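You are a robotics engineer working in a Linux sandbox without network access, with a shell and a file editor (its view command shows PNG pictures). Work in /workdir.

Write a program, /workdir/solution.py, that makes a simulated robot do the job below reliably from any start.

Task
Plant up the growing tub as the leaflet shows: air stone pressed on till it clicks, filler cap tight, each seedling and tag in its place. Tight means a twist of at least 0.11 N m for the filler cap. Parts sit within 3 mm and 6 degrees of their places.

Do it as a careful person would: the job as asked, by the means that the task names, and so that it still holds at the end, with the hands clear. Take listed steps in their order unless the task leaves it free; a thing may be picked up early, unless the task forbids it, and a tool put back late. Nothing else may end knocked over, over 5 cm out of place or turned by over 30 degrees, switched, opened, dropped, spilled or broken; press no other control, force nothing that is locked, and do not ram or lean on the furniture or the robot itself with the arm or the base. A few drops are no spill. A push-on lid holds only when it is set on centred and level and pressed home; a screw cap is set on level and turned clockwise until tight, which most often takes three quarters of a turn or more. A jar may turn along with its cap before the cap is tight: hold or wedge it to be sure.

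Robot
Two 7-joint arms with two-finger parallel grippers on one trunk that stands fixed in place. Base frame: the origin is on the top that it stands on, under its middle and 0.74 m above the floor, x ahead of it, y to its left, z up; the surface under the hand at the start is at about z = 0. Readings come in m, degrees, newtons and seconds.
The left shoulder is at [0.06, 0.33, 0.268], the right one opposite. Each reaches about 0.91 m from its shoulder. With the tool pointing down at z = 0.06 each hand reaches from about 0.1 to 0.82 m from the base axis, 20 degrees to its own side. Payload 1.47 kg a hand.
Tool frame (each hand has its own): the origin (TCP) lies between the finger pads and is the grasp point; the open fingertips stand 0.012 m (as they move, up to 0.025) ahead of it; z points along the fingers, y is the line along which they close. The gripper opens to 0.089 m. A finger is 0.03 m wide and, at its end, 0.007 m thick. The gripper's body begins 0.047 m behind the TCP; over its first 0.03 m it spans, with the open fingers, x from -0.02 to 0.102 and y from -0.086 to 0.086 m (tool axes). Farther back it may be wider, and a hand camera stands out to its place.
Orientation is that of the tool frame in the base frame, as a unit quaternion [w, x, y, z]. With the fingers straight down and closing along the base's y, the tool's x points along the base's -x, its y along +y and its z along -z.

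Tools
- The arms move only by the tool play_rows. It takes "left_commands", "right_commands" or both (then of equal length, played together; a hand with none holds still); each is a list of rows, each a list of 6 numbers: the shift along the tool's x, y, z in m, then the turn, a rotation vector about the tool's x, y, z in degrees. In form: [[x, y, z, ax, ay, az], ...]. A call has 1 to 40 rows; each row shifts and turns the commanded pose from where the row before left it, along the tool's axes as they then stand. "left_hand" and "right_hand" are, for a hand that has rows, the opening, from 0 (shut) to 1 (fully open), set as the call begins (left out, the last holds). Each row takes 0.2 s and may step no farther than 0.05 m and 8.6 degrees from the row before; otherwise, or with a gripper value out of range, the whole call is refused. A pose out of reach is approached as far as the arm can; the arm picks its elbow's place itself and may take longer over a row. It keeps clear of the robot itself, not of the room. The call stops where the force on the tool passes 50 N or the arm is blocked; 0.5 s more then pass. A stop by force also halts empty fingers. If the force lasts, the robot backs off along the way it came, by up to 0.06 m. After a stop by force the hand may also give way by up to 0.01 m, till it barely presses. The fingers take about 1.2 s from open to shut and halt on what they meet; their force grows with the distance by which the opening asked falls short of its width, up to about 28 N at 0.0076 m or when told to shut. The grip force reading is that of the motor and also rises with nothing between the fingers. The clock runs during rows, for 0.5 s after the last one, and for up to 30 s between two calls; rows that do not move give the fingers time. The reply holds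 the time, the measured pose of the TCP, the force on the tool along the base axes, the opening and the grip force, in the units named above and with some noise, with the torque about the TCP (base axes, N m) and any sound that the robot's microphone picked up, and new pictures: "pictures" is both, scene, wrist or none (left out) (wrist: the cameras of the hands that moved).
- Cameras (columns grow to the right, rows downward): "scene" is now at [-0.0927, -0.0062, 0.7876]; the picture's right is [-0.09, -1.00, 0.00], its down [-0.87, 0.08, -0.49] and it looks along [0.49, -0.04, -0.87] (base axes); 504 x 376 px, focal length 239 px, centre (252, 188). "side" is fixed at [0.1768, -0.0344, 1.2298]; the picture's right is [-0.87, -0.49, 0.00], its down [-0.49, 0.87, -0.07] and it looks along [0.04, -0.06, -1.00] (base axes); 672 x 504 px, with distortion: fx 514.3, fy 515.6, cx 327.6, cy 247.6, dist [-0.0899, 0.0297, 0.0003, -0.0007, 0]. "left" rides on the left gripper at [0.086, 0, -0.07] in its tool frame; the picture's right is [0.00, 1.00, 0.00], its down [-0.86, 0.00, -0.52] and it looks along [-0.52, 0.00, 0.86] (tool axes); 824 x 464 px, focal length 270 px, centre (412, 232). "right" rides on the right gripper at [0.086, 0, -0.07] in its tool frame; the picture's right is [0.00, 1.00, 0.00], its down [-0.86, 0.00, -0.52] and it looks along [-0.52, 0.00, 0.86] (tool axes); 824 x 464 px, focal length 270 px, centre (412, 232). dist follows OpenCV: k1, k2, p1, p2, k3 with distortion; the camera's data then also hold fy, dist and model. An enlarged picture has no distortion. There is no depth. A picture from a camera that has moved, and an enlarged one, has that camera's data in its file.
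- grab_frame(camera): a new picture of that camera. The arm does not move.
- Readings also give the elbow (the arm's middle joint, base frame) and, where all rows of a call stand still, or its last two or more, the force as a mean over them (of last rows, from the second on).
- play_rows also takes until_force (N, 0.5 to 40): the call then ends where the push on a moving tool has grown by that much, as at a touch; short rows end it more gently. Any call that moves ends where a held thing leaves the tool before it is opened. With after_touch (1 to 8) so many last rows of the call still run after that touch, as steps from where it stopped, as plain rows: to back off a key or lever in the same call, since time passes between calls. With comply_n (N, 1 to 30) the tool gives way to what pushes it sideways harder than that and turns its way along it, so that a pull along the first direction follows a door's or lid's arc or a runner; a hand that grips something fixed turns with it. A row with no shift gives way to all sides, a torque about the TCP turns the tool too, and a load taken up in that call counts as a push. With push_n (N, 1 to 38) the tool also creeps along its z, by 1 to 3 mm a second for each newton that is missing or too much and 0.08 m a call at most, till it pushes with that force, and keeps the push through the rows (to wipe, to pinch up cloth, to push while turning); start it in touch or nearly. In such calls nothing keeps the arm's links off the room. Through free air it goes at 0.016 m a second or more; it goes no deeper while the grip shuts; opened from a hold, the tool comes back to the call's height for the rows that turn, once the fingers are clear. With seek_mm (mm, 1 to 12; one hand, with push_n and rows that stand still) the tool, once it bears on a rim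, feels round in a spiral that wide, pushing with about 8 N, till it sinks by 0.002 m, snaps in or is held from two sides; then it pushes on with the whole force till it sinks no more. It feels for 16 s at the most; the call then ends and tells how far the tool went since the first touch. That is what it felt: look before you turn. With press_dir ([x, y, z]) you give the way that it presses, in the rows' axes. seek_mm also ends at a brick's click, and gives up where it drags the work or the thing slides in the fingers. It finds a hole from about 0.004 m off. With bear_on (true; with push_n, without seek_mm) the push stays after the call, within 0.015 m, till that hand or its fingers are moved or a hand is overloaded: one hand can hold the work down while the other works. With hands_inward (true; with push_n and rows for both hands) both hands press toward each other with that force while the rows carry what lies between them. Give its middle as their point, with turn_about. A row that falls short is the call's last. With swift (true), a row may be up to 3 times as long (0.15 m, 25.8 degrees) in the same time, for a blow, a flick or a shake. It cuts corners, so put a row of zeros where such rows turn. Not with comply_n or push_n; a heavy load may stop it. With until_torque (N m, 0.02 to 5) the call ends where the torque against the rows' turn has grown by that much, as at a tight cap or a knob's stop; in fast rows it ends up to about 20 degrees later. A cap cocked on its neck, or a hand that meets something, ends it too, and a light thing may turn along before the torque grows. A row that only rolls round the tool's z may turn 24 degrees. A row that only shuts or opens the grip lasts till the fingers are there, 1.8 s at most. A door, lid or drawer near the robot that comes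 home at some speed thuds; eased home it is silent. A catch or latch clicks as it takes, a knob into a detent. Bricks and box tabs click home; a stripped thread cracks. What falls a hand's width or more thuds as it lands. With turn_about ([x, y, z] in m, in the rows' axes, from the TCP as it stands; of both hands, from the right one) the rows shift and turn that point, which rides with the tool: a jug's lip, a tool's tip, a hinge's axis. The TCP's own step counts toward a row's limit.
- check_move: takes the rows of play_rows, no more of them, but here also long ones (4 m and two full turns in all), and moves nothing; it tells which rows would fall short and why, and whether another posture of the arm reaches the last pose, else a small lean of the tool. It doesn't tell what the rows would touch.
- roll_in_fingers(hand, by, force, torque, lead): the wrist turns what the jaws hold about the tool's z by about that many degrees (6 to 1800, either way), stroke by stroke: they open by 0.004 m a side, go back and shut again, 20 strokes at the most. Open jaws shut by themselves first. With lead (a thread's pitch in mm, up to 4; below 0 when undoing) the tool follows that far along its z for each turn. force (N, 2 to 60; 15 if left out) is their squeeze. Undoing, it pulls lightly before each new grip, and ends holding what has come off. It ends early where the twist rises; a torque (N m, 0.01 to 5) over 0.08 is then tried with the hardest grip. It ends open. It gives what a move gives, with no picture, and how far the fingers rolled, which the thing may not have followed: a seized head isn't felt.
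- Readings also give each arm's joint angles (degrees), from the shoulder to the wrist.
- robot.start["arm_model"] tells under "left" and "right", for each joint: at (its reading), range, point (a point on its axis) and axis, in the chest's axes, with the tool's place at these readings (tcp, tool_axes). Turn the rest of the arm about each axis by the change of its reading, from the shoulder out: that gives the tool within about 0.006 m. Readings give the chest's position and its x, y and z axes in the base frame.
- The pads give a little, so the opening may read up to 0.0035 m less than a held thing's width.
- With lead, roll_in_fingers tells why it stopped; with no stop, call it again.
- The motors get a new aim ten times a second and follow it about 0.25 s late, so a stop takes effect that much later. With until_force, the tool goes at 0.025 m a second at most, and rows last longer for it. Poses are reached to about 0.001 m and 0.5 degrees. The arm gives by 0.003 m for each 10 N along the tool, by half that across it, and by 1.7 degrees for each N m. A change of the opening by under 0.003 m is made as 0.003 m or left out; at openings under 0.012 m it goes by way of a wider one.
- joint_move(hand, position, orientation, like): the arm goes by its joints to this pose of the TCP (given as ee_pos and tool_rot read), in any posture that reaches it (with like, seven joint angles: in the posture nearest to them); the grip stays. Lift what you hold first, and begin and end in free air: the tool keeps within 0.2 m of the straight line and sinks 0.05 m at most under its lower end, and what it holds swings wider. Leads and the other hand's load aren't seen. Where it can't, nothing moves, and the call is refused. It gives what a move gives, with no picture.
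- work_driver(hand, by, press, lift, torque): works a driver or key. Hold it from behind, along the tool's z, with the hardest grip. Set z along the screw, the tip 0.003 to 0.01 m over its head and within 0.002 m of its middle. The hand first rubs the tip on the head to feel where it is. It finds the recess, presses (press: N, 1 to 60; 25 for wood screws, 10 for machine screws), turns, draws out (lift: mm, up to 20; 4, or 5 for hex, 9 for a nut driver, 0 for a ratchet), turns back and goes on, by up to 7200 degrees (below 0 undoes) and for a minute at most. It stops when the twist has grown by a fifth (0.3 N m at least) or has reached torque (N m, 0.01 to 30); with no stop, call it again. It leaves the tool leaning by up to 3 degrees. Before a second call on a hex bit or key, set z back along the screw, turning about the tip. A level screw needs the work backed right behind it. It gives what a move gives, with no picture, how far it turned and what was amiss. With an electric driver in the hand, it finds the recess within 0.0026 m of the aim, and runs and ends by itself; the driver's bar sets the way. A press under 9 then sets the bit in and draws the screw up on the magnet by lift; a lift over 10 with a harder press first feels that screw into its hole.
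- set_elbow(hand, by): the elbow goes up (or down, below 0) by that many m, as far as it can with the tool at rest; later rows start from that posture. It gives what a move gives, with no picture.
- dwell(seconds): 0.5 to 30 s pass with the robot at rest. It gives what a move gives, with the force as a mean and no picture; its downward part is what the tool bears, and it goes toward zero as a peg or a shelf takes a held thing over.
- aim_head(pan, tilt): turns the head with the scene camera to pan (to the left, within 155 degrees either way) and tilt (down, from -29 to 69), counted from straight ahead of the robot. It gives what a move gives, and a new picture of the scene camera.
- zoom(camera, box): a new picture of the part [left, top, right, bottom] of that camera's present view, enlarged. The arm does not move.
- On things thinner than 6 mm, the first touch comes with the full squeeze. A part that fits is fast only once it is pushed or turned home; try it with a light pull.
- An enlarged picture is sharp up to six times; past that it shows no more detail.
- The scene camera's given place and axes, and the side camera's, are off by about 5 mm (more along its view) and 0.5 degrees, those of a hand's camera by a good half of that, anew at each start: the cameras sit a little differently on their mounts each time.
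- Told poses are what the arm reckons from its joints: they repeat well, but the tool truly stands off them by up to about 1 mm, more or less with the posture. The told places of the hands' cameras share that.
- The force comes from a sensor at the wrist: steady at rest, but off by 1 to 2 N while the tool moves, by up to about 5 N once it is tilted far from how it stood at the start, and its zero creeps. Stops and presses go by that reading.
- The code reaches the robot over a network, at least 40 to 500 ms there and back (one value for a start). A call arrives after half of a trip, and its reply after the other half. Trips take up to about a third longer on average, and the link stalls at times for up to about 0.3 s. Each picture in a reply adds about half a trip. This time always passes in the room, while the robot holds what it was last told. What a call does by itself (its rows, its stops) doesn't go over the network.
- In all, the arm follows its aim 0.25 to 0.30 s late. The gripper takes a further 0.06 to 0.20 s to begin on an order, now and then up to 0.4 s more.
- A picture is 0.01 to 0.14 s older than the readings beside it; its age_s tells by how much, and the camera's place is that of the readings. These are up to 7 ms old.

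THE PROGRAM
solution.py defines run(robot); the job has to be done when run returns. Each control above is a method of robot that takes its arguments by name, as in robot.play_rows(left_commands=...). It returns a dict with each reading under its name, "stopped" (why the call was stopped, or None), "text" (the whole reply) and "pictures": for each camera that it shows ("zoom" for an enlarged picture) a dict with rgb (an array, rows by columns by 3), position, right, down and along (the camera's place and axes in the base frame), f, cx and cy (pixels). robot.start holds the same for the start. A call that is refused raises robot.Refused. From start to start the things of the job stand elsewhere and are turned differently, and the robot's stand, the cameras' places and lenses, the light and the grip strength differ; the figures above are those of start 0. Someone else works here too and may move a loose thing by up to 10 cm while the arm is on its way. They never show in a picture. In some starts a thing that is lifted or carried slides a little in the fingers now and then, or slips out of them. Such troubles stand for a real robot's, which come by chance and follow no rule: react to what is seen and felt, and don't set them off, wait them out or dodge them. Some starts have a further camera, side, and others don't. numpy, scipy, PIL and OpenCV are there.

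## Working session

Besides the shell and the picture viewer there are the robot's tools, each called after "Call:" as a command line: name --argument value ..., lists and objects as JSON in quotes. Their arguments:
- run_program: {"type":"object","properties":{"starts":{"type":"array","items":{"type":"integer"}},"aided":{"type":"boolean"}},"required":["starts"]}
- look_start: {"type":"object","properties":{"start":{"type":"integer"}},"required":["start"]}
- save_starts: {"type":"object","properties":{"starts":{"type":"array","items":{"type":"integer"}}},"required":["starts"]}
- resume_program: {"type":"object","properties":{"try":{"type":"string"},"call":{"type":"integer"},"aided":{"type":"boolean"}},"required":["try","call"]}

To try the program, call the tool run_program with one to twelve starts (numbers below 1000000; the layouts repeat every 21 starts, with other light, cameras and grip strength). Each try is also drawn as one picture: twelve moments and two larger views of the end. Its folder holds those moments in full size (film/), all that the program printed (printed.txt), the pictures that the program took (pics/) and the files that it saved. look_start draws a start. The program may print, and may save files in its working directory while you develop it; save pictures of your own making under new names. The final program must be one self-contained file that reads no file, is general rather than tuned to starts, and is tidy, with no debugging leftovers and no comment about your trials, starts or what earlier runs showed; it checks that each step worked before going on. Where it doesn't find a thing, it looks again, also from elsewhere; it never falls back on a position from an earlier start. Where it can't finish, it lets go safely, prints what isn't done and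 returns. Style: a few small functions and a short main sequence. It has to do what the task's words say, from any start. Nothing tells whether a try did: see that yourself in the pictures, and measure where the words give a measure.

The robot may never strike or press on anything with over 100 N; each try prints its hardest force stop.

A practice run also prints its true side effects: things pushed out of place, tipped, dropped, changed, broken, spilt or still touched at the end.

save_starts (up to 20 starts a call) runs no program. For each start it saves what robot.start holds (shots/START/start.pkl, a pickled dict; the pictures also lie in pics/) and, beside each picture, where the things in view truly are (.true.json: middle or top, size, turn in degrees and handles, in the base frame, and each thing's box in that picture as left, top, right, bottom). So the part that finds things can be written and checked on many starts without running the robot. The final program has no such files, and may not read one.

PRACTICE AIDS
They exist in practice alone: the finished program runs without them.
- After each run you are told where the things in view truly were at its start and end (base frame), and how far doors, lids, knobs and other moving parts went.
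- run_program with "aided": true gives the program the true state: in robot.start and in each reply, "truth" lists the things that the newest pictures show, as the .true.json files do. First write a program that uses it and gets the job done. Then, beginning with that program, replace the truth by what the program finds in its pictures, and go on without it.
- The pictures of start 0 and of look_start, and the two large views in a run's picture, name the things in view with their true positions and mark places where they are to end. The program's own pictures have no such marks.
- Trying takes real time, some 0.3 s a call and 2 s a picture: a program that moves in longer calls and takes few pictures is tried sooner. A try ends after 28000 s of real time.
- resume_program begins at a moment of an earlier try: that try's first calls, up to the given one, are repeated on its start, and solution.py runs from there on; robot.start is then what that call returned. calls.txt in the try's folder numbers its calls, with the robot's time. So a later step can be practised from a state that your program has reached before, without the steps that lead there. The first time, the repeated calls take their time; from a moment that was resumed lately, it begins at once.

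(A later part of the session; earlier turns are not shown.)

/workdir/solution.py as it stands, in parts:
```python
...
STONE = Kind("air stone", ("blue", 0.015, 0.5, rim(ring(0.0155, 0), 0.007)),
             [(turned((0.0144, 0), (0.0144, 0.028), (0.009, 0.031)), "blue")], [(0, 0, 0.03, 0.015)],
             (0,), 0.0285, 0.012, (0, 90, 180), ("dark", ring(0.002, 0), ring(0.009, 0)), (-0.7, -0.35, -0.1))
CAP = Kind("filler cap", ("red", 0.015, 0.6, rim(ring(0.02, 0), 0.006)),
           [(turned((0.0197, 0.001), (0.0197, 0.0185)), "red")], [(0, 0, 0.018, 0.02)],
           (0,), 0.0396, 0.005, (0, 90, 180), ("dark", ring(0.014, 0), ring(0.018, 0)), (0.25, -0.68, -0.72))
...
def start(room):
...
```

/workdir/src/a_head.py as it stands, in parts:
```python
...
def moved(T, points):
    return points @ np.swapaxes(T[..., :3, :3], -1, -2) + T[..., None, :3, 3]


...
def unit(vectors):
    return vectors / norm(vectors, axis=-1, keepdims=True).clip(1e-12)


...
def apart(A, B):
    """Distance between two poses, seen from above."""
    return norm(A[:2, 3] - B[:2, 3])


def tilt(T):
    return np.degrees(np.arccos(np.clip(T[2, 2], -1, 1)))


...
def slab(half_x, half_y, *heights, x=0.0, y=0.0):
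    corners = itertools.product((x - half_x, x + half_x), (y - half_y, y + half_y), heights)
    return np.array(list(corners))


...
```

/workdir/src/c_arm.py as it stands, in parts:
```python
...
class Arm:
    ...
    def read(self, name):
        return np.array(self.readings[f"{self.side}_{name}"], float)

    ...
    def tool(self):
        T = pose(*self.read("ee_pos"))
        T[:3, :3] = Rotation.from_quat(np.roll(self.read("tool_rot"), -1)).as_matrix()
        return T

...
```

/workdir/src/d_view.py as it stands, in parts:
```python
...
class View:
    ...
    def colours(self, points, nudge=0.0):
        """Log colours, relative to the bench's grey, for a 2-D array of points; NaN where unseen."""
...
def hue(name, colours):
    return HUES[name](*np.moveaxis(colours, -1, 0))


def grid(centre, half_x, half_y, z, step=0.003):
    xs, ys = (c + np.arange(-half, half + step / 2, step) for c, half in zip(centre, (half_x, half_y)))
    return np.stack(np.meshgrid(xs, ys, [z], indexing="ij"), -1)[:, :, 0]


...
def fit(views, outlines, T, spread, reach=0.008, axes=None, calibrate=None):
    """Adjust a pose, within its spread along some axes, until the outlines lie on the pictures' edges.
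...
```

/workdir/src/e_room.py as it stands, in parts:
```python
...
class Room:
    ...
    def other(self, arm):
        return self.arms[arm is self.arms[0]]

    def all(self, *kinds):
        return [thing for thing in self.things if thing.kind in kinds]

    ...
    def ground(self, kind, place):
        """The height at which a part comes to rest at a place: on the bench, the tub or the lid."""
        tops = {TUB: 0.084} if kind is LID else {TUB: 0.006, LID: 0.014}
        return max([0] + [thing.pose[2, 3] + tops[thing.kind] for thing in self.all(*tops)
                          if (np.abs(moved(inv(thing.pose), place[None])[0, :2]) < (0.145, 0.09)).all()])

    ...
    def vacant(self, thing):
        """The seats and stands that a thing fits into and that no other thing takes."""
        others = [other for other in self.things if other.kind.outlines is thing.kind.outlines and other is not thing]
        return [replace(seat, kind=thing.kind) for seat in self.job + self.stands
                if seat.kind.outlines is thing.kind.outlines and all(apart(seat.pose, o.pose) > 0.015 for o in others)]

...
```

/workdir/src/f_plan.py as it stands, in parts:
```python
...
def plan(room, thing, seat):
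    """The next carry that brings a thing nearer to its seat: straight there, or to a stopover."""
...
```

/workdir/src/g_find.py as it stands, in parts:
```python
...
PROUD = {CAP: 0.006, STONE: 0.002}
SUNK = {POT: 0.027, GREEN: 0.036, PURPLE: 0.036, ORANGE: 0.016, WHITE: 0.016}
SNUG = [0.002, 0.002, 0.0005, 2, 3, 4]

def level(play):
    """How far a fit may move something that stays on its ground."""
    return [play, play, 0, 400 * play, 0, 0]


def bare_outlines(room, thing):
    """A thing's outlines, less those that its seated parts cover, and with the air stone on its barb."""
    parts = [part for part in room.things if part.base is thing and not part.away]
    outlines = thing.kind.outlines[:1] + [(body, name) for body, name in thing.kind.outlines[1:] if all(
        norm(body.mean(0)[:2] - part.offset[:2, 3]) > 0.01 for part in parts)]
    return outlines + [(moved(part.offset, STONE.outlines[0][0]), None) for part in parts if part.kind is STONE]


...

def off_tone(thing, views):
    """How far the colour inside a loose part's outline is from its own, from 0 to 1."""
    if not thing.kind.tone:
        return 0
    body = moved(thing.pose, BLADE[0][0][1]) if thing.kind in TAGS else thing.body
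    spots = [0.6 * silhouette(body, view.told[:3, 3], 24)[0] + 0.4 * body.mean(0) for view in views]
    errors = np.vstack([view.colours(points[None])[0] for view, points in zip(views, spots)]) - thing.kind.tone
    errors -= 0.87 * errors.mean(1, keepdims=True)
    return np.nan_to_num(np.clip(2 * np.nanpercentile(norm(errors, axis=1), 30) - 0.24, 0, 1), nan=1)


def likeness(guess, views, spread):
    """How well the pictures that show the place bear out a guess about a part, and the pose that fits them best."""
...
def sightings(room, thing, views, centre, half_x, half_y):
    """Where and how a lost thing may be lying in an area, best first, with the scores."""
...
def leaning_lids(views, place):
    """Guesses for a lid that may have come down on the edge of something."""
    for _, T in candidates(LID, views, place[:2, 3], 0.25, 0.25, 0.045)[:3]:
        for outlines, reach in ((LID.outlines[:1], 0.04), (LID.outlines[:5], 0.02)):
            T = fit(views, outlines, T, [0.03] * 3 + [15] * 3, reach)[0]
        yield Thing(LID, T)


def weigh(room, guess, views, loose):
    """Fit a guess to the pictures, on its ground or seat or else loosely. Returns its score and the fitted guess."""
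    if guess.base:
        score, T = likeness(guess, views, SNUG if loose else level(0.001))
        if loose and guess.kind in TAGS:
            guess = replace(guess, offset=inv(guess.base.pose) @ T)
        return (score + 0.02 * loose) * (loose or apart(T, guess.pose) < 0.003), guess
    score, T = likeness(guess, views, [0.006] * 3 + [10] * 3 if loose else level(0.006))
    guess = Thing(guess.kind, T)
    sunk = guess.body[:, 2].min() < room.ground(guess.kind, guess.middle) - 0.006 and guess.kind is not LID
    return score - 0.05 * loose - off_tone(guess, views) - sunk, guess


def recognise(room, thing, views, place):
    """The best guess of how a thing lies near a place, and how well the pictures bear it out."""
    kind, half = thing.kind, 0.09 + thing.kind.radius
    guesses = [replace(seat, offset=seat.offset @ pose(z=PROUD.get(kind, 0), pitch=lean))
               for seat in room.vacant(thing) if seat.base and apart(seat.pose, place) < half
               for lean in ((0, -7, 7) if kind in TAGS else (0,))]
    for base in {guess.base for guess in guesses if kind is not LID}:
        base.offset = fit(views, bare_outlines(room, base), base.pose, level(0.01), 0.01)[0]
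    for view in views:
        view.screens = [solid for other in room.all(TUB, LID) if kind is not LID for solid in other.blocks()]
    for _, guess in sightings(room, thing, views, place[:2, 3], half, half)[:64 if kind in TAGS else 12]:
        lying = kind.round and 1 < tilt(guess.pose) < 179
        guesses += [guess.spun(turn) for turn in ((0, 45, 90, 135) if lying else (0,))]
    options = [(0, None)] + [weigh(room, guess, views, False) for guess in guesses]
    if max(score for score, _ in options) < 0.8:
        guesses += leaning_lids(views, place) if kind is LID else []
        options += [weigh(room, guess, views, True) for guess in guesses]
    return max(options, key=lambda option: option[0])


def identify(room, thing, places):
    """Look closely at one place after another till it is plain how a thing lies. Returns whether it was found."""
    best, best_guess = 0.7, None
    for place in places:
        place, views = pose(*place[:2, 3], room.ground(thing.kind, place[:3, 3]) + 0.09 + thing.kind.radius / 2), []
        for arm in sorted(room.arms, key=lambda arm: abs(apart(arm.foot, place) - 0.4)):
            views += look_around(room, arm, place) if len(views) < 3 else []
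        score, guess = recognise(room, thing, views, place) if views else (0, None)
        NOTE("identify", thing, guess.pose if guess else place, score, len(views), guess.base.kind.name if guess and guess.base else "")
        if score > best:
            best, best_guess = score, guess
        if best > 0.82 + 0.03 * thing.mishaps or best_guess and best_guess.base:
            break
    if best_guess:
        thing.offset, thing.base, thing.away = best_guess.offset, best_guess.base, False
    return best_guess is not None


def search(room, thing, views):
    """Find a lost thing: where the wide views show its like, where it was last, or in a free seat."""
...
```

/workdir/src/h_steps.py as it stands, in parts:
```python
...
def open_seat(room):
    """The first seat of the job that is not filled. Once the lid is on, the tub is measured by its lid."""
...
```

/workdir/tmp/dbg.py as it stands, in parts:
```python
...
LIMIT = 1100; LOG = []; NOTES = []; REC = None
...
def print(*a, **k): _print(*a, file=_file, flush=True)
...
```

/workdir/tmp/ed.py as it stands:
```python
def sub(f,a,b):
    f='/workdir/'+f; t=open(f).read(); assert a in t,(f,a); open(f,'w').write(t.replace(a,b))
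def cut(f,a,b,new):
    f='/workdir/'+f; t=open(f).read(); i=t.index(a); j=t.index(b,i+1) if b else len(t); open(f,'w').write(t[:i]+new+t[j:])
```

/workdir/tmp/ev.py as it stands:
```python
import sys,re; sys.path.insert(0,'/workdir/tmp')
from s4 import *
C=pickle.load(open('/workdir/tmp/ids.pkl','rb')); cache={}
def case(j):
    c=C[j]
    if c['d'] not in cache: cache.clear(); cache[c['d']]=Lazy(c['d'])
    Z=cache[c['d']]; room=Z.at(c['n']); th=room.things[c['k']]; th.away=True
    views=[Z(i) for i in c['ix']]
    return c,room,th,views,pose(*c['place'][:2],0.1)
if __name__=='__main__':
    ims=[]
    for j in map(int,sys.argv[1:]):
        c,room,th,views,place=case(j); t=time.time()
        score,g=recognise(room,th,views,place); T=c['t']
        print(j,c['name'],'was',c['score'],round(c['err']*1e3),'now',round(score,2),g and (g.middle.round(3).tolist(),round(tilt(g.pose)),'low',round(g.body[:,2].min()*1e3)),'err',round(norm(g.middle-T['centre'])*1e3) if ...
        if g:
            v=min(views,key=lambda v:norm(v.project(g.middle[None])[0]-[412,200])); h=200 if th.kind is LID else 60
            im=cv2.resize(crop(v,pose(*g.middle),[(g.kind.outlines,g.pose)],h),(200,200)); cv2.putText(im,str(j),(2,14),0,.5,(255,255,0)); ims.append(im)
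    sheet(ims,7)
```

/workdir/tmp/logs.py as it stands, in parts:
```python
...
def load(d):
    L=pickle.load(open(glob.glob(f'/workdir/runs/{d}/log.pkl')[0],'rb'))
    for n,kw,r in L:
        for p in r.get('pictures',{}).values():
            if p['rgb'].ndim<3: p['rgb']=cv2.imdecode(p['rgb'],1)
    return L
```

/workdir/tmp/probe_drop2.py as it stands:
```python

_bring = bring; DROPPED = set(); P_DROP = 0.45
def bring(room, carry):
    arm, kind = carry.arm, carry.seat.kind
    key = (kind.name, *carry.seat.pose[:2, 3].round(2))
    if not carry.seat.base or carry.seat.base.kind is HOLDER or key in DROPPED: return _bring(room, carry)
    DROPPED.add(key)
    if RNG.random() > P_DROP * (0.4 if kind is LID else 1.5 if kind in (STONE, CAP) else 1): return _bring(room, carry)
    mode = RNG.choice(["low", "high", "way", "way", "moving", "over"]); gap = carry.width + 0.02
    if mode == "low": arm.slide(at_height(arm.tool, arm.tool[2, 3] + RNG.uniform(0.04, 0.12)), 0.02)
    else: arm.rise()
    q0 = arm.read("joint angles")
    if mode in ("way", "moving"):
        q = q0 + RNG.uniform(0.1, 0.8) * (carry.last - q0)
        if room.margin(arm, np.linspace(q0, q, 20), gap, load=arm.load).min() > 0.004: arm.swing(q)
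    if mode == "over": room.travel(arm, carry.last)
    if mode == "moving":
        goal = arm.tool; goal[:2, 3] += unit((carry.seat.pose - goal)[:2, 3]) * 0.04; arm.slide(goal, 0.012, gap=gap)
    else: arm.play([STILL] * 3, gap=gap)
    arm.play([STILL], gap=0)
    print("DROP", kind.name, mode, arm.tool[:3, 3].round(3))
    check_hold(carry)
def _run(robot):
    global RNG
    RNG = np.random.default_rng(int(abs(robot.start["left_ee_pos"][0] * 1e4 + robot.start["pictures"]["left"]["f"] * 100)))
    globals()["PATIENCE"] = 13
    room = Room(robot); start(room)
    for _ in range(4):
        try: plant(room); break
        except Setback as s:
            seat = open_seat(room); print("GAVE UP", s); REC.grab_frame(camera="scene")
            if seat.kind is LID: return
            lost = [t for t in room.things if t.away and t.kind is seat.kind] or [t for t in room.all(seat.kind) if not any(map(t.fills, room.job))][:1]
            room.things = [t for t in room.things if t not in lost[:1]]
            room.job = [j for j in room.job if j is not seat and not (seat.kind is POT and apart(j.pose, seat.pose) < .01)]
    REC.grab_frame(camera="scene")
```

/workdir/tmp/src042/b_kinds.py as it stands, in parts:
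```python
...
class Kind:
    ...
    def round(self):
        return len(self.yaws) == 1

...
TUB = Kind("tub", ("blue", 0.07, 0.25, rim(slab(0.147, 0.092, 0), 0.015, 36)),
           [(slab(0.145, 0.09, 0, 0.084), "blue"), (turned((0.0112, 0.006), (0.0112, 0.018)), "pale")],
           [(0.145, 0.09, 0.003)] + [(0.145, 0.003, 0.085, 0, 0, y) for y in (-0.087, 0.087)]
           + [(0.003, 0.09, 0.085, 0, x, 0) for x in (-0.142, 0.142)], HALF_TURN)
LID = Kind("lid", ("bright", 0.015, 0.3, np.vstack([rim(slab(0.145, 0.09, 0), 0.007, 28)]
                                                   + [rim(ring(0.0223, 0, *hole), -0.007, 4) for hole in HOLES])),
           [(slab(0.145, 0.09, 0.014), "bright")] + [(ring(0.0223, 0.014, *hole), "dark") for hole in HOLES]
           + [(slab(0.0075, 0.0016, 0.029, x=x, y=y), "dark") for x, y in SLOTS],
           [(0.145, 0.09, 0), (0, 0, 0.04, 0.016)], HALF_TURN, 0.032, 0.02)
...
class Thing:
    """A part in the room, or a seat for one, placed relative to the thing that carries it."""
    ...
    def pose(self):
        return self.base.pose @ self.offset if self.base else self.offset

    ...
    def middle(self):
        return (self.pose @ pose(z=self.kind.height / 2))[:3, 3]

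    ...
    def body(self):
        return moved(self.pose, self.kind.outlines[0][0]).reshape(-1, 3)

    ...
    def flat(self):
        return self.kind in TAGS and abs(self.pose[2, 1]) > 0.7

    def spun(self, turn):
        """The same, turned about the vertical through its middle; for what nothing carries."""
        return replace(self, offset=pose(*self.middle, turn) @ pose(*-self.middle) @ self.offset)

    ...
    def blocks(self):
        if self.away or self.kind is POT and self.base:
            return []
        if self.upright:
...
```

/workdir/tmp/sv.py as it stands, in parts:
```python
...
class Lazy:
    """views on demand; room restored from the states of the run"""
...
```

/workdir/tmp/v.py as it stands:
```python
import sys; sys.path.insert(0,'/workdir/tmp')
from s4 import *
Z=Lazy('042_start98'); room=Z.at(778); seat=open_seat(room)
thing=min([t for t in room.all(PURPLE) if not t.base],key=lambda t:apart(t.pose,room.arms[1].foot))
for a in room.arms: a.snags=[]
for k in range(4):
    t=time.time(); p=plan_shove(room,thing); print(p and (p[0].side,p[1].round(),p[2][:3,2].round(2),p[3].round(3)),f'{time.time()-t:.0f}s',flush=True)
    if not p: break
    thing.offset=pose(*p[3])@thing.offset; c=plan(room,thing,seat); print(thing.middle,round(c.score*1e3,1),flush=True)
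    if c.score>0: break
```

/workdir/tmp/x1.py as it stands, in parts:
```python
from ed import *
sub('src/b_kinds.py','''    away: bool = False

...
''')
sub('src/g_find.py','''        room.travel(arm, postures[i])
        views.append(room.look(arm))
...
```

```bash
cd /workdir; cat tmp/a.txt; python3 - <<'E'
import sys; sys.path.insert(0,'tmp')
from ed import *
sub('src/b_kinds.py','abs(self.pose[2, 1]) > 0.7','abs(self.pose[2, 1]) > 0.88')
sub('src/g_find.py','''SNUG = [''','''LETTER = grid((0, 0.053), 0.008, 0.009, 0, 0.002)[..., [0, 2, 1]].reshape(-1, 3)
MARGINS = np.vstack([slab(0.0115, 0, 0.043, 0.053, 0.063), slab(0.003, 0, 0.022, 0.028, 0.034)])
SNUG = [''')
sub('src/g_find.py','''def off_tone(''','''def lettered(thing, views):
    """How plainly a dark letter shows on the plain face of a tag, from -0.4 to 0.1."""
    if thing.kind not in TAGS:
        return 0
    facing = [view for view in views if abs(unit(view.told[:3, 3] - thing.middle) @ thing.pose[:3, 1]) > 0.3]
    shown = [[hue("dark", view.colours(moved(thing.pose, spots)[None])) for spots in (LETTER, MARGINS)] for view in facing]
    marks = np.array([np.percentile(letter, 85) - np.percentile(margins, 80) for letter, margins in shown])
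    return np.nan_to_num(np.clip(2 * np.nanmedian(marks) - 0.5, -0.4, 0.1), nan=-0.4)


def off_tone(''')
E
cat > tmp/v2.py <<'E'
import sys; sys.path.insert(0,'/workdir/tmp')
from ev import *
def marks(thing,views):
    facing = [(view,abs(unit(view.told[:3, 3] - thing.middle) @ thing.pose[:3, 1])) for view in views]
    out=[]
    for view,f in facing:
        l,m=[hue("dark", view.colours(moved(thing.pose, spots)[None])) for spots in (LETTER, MARGINS)]
        if f>0.2: out.append(f'{f:.1f}:{np.percentile(l,85)-np.percentile(m,80):.2f}')
    return ' '.join(out)
import glob,os
for d in sorted(glob.glob('/workdir/runs/0[234]*')):
    if not os.path.exists(d+'/states.pkl') or not os.path.exists(d+'/notes.txt'): continue
    txt=open(d+'/notes.txt').read()
    if not re.search(r'identify \w+ tag',txt): continue
    Z=Lazy(d.split('/')[-1]); k=0
    for m in re.finditer(r'\[(\d+)\] identify (\w+ tag) (.*)',txt):
        n=int(m[1]); rest=m[3]; q=re.search(r'(\d\.\d+) (\d) ?([a-z ]*)$',rest)
        if not q or float(q[1])<0.68 or n<min(Z.S): continue
        k+=1
        if k>7: break
        T=[x for x in Z.N if x[0]==n and x[1]=='identify'][0][4]; room=Z.at(n)
        ix=[i for i in sorted(Z.ix['left']+Z.ix['right']) if i<=n][-int(q[2]):]; views=[Z(i) for i in ix]
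        for v in views: v.screens=[s for o in room.all(TUB,LID) for s in o.blocks()]
        g=Thing(K[m[2]],T); e=re.search(r'ERR=\[(.*?)\]',rest)
        print(d[-11:],n,m[2][:3],q[1],round(tilt(T)),'err',e and round(norm(np.array(e[1].split(),float))),'|',round(lettered(g,views),2),'|',marks(g,views),flush=True)
E
timeout 550 python3 tmp/v2.py
```

```text
('right', array([  40.,  -43.,   12.,  165.,   -4.,   77., -144.]), array([-0.09, -0.39, -0.92]), array([ 0.009, -0.035,  0.   ])) 32s
[ 0.205 -0.314  0.017] -1000.0
027_start55 850 whi 0.84 90 err 1 | 0.1 | 0.9:0.83 0.9:0.96 1.0:0.79 0.9:0.91 0.9:0.67 0.8:0.89
027_start55 871 whi 0.86 90 err 1 | 0.1 | 0.9:0.91 0.8:1.14 0.9:0.77 0.9:0.79 0.9:0.78 0.8:1.01
027_start55 912 whi 0.8 90 err 1 | 0.1 | 0.9:0.78 0.9:0.76 0.9:0.78 0.8:0.90 0.9:0.76 0.8:1.02
027_start55 954 whi 0.87 90 err 1 | 0.1 | 0.8:0.66 0.8:-0.59 0.9:1.06 0.9:1.08 0.9:0.77 0.9:0.87
027_start55 995 whi 0.8 90 err 1 | 0.1 | 0.9:0.82 0.8:0.80 0.9:0.79 0.8:0.89 0.9:0.77 0.8:1.04
027_start55 1016 whi 0.86 90 err 1 | 0.1 | 0.8:0.63 0.8:-0.63 0.9:1.02 0.9:1.02 0.9:0.78 0.9:0.91
027_start63 2182 ora 0.8 0 err 1 | 0.1 | 0.3:0.53 0.4:0.40 0.7:0.75 0.2:0.13 0.4:0.62
027_start63 2416 whi 0.76 0 err 1 | 0.1 | 0.4:0.39 0.7:1.32 0.3:0.26 0.6:1.00
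027_start64 1280 ora 0.85 0 err 1 | 0.1 | 0.2:0.14 0.4:0.52 0.2:0.15 0.4:0.57 0.4:0.30 0.7:0.63
027_start64 1409 whi 0.89 104 err 1 | 0.1 | 0.8:0.32 0.6:0.48 0.8:0.42 0.6:0.66 1.0:0.55 1.0:1.04
027_start64 1464 whi 0.88 104 err 1 | 0.1 | 0.8:0.37 0.6:0.55 0.9:0.47 0.7:0.84 1.0:0.55 0.9:0.89
027_start64 1519 whi 0.89 104 err 1 | 0.1 | 0.8:0.35 0.7:0.53 0.9:0.47 0.7:0.83 1.0:0.54 0.9:0.94
027_start65 1642 whi 0.89 90 err 1 | 0.1 | 0.9:0.59 0.8:0.68 0.9:0.54 0.8:0.97 0.9:0.56 0.8:0.77
027_start65 1695 whi 0.89 90 err 1 | 0.1 | 0.9:0.55 0.8:0.62 0.9:0.57 0.8:0.99 0.9:0.61 0.8:0.90
027_start65 1750 whi 0.87 90 err 1 | 0.1 | 0.9:0.53 0.8:0.61 0.9:0.60 0.8:1.03 0.9:0.58 0.8:0.88
027_start69 904 ora 0.84 11 err 1 | 0.1 | 0.3:0.48 0.4:0.47 0.7:0.71 0.3:0.63
027_start69 950 ora 0.92 5 err 1 | 0.1 | 0.4:0.27 0.5:0.63 0.5:0.40 0.6:0.65
027_start69 1005 ora 0.81 11 err 1 | 0.1 | 0.3:0.53 0.4:0.47 0.7:0.64 0.3:0.62
027_start69 1051 ora 0.86 0 err 1 | 0.1 | 0.5:0.41 0.6:0.55 0.5:0.35 0.6:0.69
027_start69 1200 whi 0.77 1 err 1 | 0.1 | 0.3:0.26 0.5:1.13 0.4:0.41 0.7:1.40
027_start70 1242 whi 0.84 88 err 74 | -0.4 | 0.8:nan 0.9:nan 0.3:-0.14 0.4:-0.10
027_start70 1285 whi 0.77 104 err 142 | -0.4 | 0.7:nan 0.8:nan 0.3:nan
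027_start71 1371 ora 0.95 90 err 1 | 0.1 | 1.0:0.38 0.9:0.34 0.9:0.33 0.8:0.57 0.9:0.33 0.8:0.61
027_start71 1428 ora 0.98 90 err 1 | 0.1 | 0.9:0.12 0.8:0.62 0.9:0.31 0.8:0.43 0.9:0.37 0.8:0.59
027_start71 1485 ora 0.97 90 err 1 | 0.1 | 0.9:0.11 0.8:0.63 0.9:0.31 0.8:0.46 0.9:0.39 0.8:0.60
027_start71 1559 ora 0.86 90 err 1 | 0.1 | 0.9:0.32 0.8:0.50 0.9:0.38 0.8:0.38 0.9:0.34 0.8:0.60
027_start71 1616 ora 0.91 90 err 1 | 0.1 | 0.9:0.11 0.8:0.60 0.9:0.29 0.8:0.49 0.9:0.36 0.8:0.60
027_start71 1673 ora 0.91 90 err 1 | 0.1 | 0.9:0.14 0.8:0.65 0.9:0.30 0.8:0.39 0.9:0.37 0.8:0.62
/028_start1 154 ora 0.95 90 err 1 | 0.1 | 0.9:0.42 0.8:0.44 0.9:0.27 0.8:0.82 0.9:0.46 0.8:0.43Traceback (most recent call last):
  File "/workdir/tmp/v2.py", line 15, in <module>
    Z=Lazy(d.split('/')[-1]); k=0
  File "/workdir/tmp/sv.py", line 62, in __init__
    s.room=Room(types.SimpleNamespace(start=L[0][2])); s.rd=s.room.arms[0].readings
           ~~~~^^^^^^^^^^^^^^^^^^^^^^^^^^^^^^^^^^^^^^
  File "/workdir/src/e_room.py", line 20, in __init__
    self.end = bench_end(self.view(self.arms[1], robot.start["pictures"]["right"]))
                                                 ~~~~~~~~~~~~~~~~~~~~~~~^^^^^^^^^
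KeyError: 'right'
```

```bash
cd /workdir; cat tmp/a.txt; python3 - <<'E'
import sys; sys.path.insert(0,'tmp')
from ed import *
cut('src/g_find.py','def weigh(','def identify(','''def weigh(room, guess, views, loose):
    """Fit a guess to the pictures, on its ground or seat or else loosely. Returns its score and the fitted guess."""
    if guess.base:
        score, T = likeness(guess, views, SNUG if loose else level(0.001))
        if loose and guess.kind in TAGS:
            guess = replace(guess, offset=inv(guess.base.pose) @ T)
        return (score + 0.02 * loose + lettered(guess, views)) * (loose or apart(T, guess.pose) < 0.003), guess
    score, T = likeness(guess, views, [0.006] * 3 + [10] * 3 if loose else level(0.006))
    guess = Thing(guess.kind, T)
    sunk = guess.body[:, 2].min() < room.ground(guess.kind, guess.middle) - 0.006 and guess.kind is not LID
    return score - 0.05 * loose + lettered(guess, views) - off_tone(guess, views) - sunk, guess


def seated(room, thing, views, place, reach):
    """Guesses for a thing that sits in a free seat nearby or, for a tag, is caught in its mouth."""
    kind = thing.kind
    seats = [seat for seat in room.vacant(thing) if seat.base and apart(seat.pose, place) < reach]
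    for base in {seat.base for seat in seats if kind is not LID}:
        base.offset = fit(views, bare_outlines(room, base), base.pose, level(0.01), 0.01)[0]
    guesses = [replace(seat, offset=seat.offset @ pose(z=PROUD.get(kind, 0), pitch=lean))
               for seat in seats for lean in ((0, -7, 7) if kind in TAGS else (0,))]
    return guesses + [Thing(kind, seat.pose @ pose(z=0.01, roll=lean))
                      for seat in seats for lean in (-45, -32, -19, 19, 32, 45) if kind in TAGS]


def recognise(room, thing, views, place):
    """The best guess of how a thing lies near a place, and how well the pictures bear it out."""
    kind, half = thing.kind, 0.09 + thing.kind.radius
    guesses = seated(room, thing, views, place, half)
    for view in views:
        view.screens = [solid for other in room.all(TUB, LID) if kind is not LID for solid in other.blocks()]
    for _, guess in sightings(room, thing, views, place[:2, 3], half, half)[:64 if kind in TAGS else 12]:
        lying = kind.round and 1 < tilt(guess.pose) < 179
        guesses += [guess.spun(turn) for turn in ((0, 45, 90, 135) if lying else (0,))]
    options = [(0, None)] + [weigh(room, guess, views, False) for guess in guesses]
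    if max(score for score, _ in options) < 0.8 + 0.1 * (kind in TAGS):
        guesses += leaning_lids(views, place) if kind is LID else []
        options += [weigh(room, guess, views, True) for guess in guesses]
    return max(options, key=lambda option: option[0])


''')
E
cat > tmp/v2.py <<'E'
import sys; sys.path.insert(0,'/workdir/tmp')
from ev import *
part=int(sys.argv[1]); ims=[]
todo=[('042_start89',n) for n in (498,624,513,667,689,815,965,987,1009)]+[('042_start92',n) for n in (950,1017,1088)]+[('042_start93',544)]
for d,n in todo[part::2]:
    Z=Lazy(d); txt=open(f'/workdir/runs/{d}/notes.txt').read()
    m=re.search(r'\[%d\] identify (\w+ tag) .* (\d\.\d+) (\d) ?[a-z ]*\n'%n,txt)
    T=[x for x in Z.N if x[0]==n and x[1]=='identify'][0][4]; room=Z.at(n)
    ix=[i for i in sorted(Z.ix['left']+Z.ix['right']) if i<=n][-int(m[3]):]; views=[Z(i) for i in ix]
    th=[t for t in room.things if t.kind.name==m[1] and t.away][0]; t=time.time()
    place=pose(*np.mean([(v.tool@pose(x=-0.04))[:2,3] for v in views],0),0.1)
    s,g=recognise(room,th,views,place); print(d,n,'was',m[2],'now',round(s,2),g and (g.middle.round(3),round(tilt(g.pose)),bool(g.base)),f'{time.time()-t:.0f}s',flush=True)
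    if s>0.7 and not g.base:
        th.offset,th.base,th.away=g.offset,None,False; c=plan(room,th,open_seat(room)); print('    plan',round(c.score*1e3,1),c.arm and (c.arm.side,c.width,c.seat.base and c.seat.base.kind.name,(th.pose@c.grip)[:3,2].round(2),(c.seat.pose@c.grip)[:3,2].round(2)),flush=True)
E
pkill -f tmp/v.py; (timeout 560 python3 tmp/v2.py 0 > tmp/b.txt 2>&1 &) ; timeout 560 python3 tmp/v2.py 1; cat tmp/b.txt
```

```text
('right', array([  40.,  -43.,   12.,  165.,   -4.,   77., -144.]), array([-0.09, -0.39, -0.92]), array([ 0.009, -0.035,  0.   ])) 32s
[ 0.205 -0.314  0.017] -1000.0
('right', array([ 36., -47.,  34., 169.,  -8.,  77., -36.]), array([ 0.22, -0.59, -0.77]), array([-0.   , -0.027,  0.   ])) 21s
[ 0.205 -0.341  0.017] -1000.0
('right', array([-11., -47., -24., 168.,   3.,  83.,  10.]), array([-0.25,  0.49, -0.84]), array([ 0.104, -0.06 ,  0.   ])) 9s
042_start89 624 was 0.8 now 0.9 (array([ 0.488, -0.49 ,  0.015]), 113, False) 48s
    plan -1.3 ('right', np.float64(0.03008055850545332), 'tag holder', array([-0.59,  0.01, -0.81]), array([ 0.97, -0.  , -0.23]))
042_start89 667 was 0.84 now 0.56 (array([ 0.155, -0.203,  0.09 ]), 90, False) 36s
042_start89 815 was 0.84 now 0.53 (array([ 0.142, -0.164,  0.123]), 7, True) 25s
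042_start89 987 was 0.91 now 0.51 (array([ 0.351, -0.157,  0.123]), 0, False) 20s
042_start92 950 was 0.66 now 0.95 (array([ 0.448, -0.492,  0.051]), 32, False) 10s
    plan 10.5 ('right', np.float64(0.03008055850545332), 'tag holder', array([ 0.2 , -0.05, -0.98]), array([-0.33,  0.08, -0.94]))
042_start92 1088 was 0.71 now 0.46 (array([0.324, 0.011, 0.09 ]), 90, False) 11s
042_start89 498 was 0.85 now 0.95 (array([ 0.496, -0.489,  0.01 ]), 105, False) 42s
    plan 5.4 ('right', np.float64(0.03008055850545332), 'tag holder', array([-0.41,  0.  , -0.91]), array([ 0.99, -0.  , -0.16]))
042_start89 513 was 0.84 now 0.51 (array([ 0.166, -0.199,  0.103]), 78, False) 33s
042_start89 689 was 0.83 now 0.42 (array([ 0.167, -0.223,  0.014]), 78, False) 22s
042_start89 965 was 0.88 now 0.68 (array([ 0.154, -0.204,  0.09 ]), 90, False) 28s
042_start89 1009 was 0.86 now 0.47 (array([-0.092, -0.206,  0.011]), 74, False) 17s
Traceback (most recent call last):
  File "/workdir/tmp/v2.py", line 10, in <module>
    th=[t for t in room.things if t.kind.name==m[1] and t.away][0]; t=time.time()
       ~~~~~~~~~~~~~~~~~~~~~~~~~~~~~~~~~~~~~~~~~~~~~~~~~~~~~~~~^^^
IndexError: list index out of range
```

```bash
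cd /workdir; cat > tmp/v2.py <<'E'
import pickle,numpy as np
for d,rs in (('042_start98',[(448,454),(524,533),(626,632),(356,372)]),('042_start92',[(764,776)])):
    L=pickle.load(open(f'/workdir/runs/{d}/log.pkl','rb'))
    for a,b in rs:
        print(d,' | '.join(f"{i} {L[i][0][:5]} gap {L[i][2].get('right_finger_gap')} F {L[i][2].get('right_grip_force')} z {L[i][2].get('right_ee_pos',[0]*3)[2]}" for i in range(a,b+1) if L[i][0]!='grab_frame'),'\n')
E
python3 tmp/v2.py; grep -n "" runs/042_start92/calls.txt | sed -n '905,909p'; grep -n "" runs/042_start88/calls.txt | sed -n '254,258p'
```

```text
042_start98 448 play_ gap 0.0601 F 0.1 z 0.1221 | 449 play_ gap 0.0601 F 0.0 z 0.056 | 450 play_ gap 0.0345 F 28.1 z 0.056 | 451 play_ gap 0.0345 F 27.4 z 0.0866 | 452 play_ gap 0.0345 F 28.2 z 0.2494 | 453 joint gap 0.0 F 17.1 z 0.2499 | 454 play_ gap 0.0464 F 0.1 z 0.2498 

042_start98 524 play_ gap 0.0595 F 0.1 z 0.0827 | 525 play_ gap 0.0595 F 0.0 z 0.0333 | 526 play_ gap 0.0341 F 27.7 z 0.0333 | 527 play_ gap 0.0341 F 27.7 z 0.0633 | 528 play_ gap 0.0341 F 27.6 z 0.2505 | 529 joint gap 0.0341 F 27.9 z 0.2504 | 531 play_ gap 0.0341 F 27.9 z 0.2505 | 532 play_ gap 0.0 F 7.2 z 0.2125 | 533 play_ gap 0.0468 F 0.0 z 0.2124 

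042_start98 626 play_ gap 0.0595 F 0.1 z 0.0827 | 627 play_ gap 0.0595 F 0.1 z 0.0335 | 628 play_ gap 0.0348 F 27.9 z 0.0336 | 629 play_ gap 0.0348 F 27.5 z 0.0639 | 630 play_ gap 0.0348 F 27.4 z 0.2503 | 631 joint gap 0.0 F 17.4 z 0.2589 | 632 play_ gap 0.0464 F 0.1 z 0.2598 

042_start98 356 play_ gap 0.0595 F 0.0 z 0.1186 | 358 play_ gap 0.0595 F 0.1 z 0.1187 | 359 play_ gap 0.0595 F 0.1 z 0.0537 | 360 play_ gap 0.0348 F 27.9 z 0.0538 | 361 play_ gap 0.0348 F 27.4 z 0.0835 | 362 play_ gap 0.0345 F 28.4 z 0.2498 | 363 joint gap 0.0345 F 28.2 z 0.2501 | 365 play_ gap 0.0345 F 28.2 z 0.2499 | 366 play_ gap 0.0345 F 28.1 z 0.0944 | 368 play_ gap 0.0345 F 27.7 z 0.0946 | 369 play_ gap 0.0345 F 27.9 z 0.0533 | 370 play_ gap 0.0468 F 0.1 z 0.0532 | 371 play_ gap 0.0468 F 0.1 z 0.0838 | 372 play_ gap 0.0468 F 0.0 z 0.25 

042_start92 764 play_ gap 0.0595 F 0.0 z 0.0332 | 765 play_ gap 0.0347 F 27.9 z 0.0333 | 766 play_ gap 0.0347 F 27.7 z 0.0637 | 767 play_ gap 0.0347 F 27.4 z 0.2503 | 768 joint gap 0.0347 F 28.5 z 0.2496 | 770 play_ gap 0.0347 F 27.5 z 0.2496 | 771 play_ gap 0.0347 F 28.1 z 0.0838 | 773 play_ gap 0.0347 F 27.8 z 0.0836 | 774 play_ gap 0.0347 F 27.5 z 0.0402 | 775 play_ gap 0.0467 F 0.0 z 0.0402 | 776 play_ gap 0.0467 F 0.1 z 0.07 

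905:905 1848.3 s play_rows
906:906 1850.2 s play_rows
907:907 1851.9 s play_rows
908:908 1853.3 s play_rows
909:909 1854.5 s play_rows
254:254 548.6 s play_rows
255:255 550.4 s play_rows
256:256 550.5 s grab_frame
257:257 565.6 s joint_move
258:258 567.2 s joint_move
```

```bash
cd /workdir; python3 - <<'E'
import pickle
keys=[]
for s in (88,89,90,92,98):
    st=pickle.load(open(f'/workdir/runs/042_start{s}/log.pkl','rb'))[0][2]; keys.append(round(st["pictures"]["left"]["f"],3))
print(keys)
t=open('tmp/probe_drop2.py').read()
t=t.replace('P_DROP = 0.45','P_DROP = 0.3; LIMIT = 1500; PLAIN_RUNS = %r; _plain = _run'%keys)
t=t.replace('(0.4 if kind is LID else 1.5 if kind in (STONE, CAP) else 1)','(0.5 if kind is LID else 1.8 if kind in TAGS else 1)')
t=t.replace('''    global RNG
''','''    global RNG, P_DROP
    RNG = np.random.default_rng(0)
    if round(robot.start["pictures"]["left"]["f"], 3) in PLAIN_RUNS:
        P_DROP = 0; print("PLAIN"); return _plain(robot)
''')
t=t.replace('globals()["PATIENCE"] = 13','globals()["PATIENCE"] = 15')
open('tmp/probe_drop3.py','w').write(t)
E
cat src/*.py tmp/dbg.py tmp/probe_drop3.py > solution.py; python3 -m py_compile solution.py; cat tmp/fake.py | head -40; python3 - <<'E'
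import pickle,glob
print(sorted(round(pickle.load(open(f,'rb'))[0][2]["pictures"]["left"]["f"],3) for f in glob.glob('/workdir/runs/042_start*/log.pkl')))
E
```

```text
[270.3, 270.3, 270.3, 270.3, 270.3]
import pickle, numpy as np
from scipy.spatial.transform import Rotation
class Fake:
    """kinematic stand-in, no pictures"""
    class Refused(Exception): pass
    def __init__(s, n, Arm):
        s.start=pickle.load(open(f'/workdir/shots/{n}/start.pkl','rb')); s.r=dict(s.start); s.r['pictures']={}; s.r['text']=''
        s.arm={h:Arm(s,h,s.r) for h in('left','right')}; s.n=0
    def set(s,h,q):
        T=s.arm[h].frames(np.array(q,float)[None])[6,0]@s.arm[h].home
        s.r[h+'_joint angles']=list(q); s.r[h+'_ee_pos']=list(T[:3,3]); s.r[h+'_tool_rot']=list(np.roll(Rotation.from_matrix(T[:3,:3]).as_quat(),1)); s.n+=1
        return dict(s.r)
    def joint_move(s,hand,position,orientation,like): return s.set(hand,like)
    def grab_frame(s,camera): return dict(s.r)
    def play_rows(s,**kw):
        for h in('left','right'):
            if h+'_hand' in kw: s.r[h+'_finger_gap']=kw[h+'_hand']*.089
            if h+'_commands' in kw:
                a=s.arm[h]; T=a.tool; q=a.read('joint angles')
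                for row in kw[h+'_commands']:
                    D=np.eye(4); D[:3,3]=row[:3]; D[:3,:3]=Rotation.from_rotvec(row[3:],True).as_matrix(); T=T@D
                q,ok=a.inverse(T[None],q[None])
                if not ok[0]: print('FAKE: short',h,T[:3,3])
                s.set(h,q[0])
        return dict(s.r)
[270.3, 270.3, 270.3, 270.3, 270.3, 270.3, 270.3, 270.3, 270.3, 270.3, 270.3, 270.3]
```

```bash
cd /workdir; python3 - <<'E'
import pickle,glob,re
K={int(f.split('start')[1].split('/')[0]):round(float(sum(pickle.load(open(f,'rb'))[0][2]["pictures"]["scene"]["position"])),4) for f in glob.glob('/workdir/runs/042_start*/log.pkl')}
print(K)
t=open('tmp/probe_drop3.py').read()
t=re.sub(r'PLAIN_RUNS = \[.*?\]','PLAIN_RUNS = %r'%[K[s] for s in (88,89,90,92,98)],t)
t=t.replace('round(robot.start["pictures"]["left"]["f"], 3) in','round(float(sum(robot.start["pictures"]["scene"]["position"])), 4) in')
t=t.replace('robot.start["pictures"]["left"]["f"] * 100','sum(robot.start["pictures"]["scene"]["position"]) * 1e5')
open('tmp/probe_drop3.py','w').write(t)
E
cat src/*.py tmp/dbg.py tmp/probe_drop3.py > solution.py; python3 -m py_compile solution.py; tail -22 solution.py; ps aux | grep "tmp/" | grep -v grep
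```

```text
{95: 1.7191, 98: 1.613, 91: 1.0089, 92: 2.2523, 87: 1.9217, 97: 1.3815, 90: 2.5588, 96: 1.9825, 88: 1.5105, 89: 0.6811, 93: 2.0797, 86: 2.0877}
        goal = arm.tool; goal[:2, 3] += unit((carry.seat.pose - goal)[:2, 3]) * 0.04; arm.slide(goal, 0.012, gap=gap)
    else: arm.play([STILL] * 3, gap=gap)
    arm.play([STILL], gap=0)
    print("DROP", kind.name, mode, arm.tool[:3, 3].round(3))
    check_hold(carry)
def _run(robot):
    global RNG, P_DROP
    RNG = np.random.default_rng(0)
    if round(float(sum(robot.start["pictures"]["scene"]["position"])), 4) in PLAIN_RUNS:
        P_DROP = 0; print("PLAIN"); return _plain(robot)
    RNG = np.random.default_rng(int(abs(robot.start["left_ee_pos"][0] * 1e4 + sum(robot.start["pictures"]["scene"]["position"]) * 1e5)))
    globals()["PATIENCE"] = 15
    room = Room(robot); start(room)
    for _ in range(4):
        try: plant(room); break
        except Setback as s:
            seat = open_seat(room); print("GAVE UP", s); REC.grab_frame(camera="scene")
            if seat.kind is LID: return
            lost = [t for t in room.things if t.away and t.kind is seat.kind] or [t for t in room.all(seat.kind) if not any(map(t.fills, room.job))][:1]
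            room.things = [t for t in room.things if t not in lost[:1]]
            room.job = [j for j in room.job if j is not seat and not (seat.kind is POT and apart(j.pose, seat.pose) < .01)]
    REC.grab_frame(camera="scene")
```

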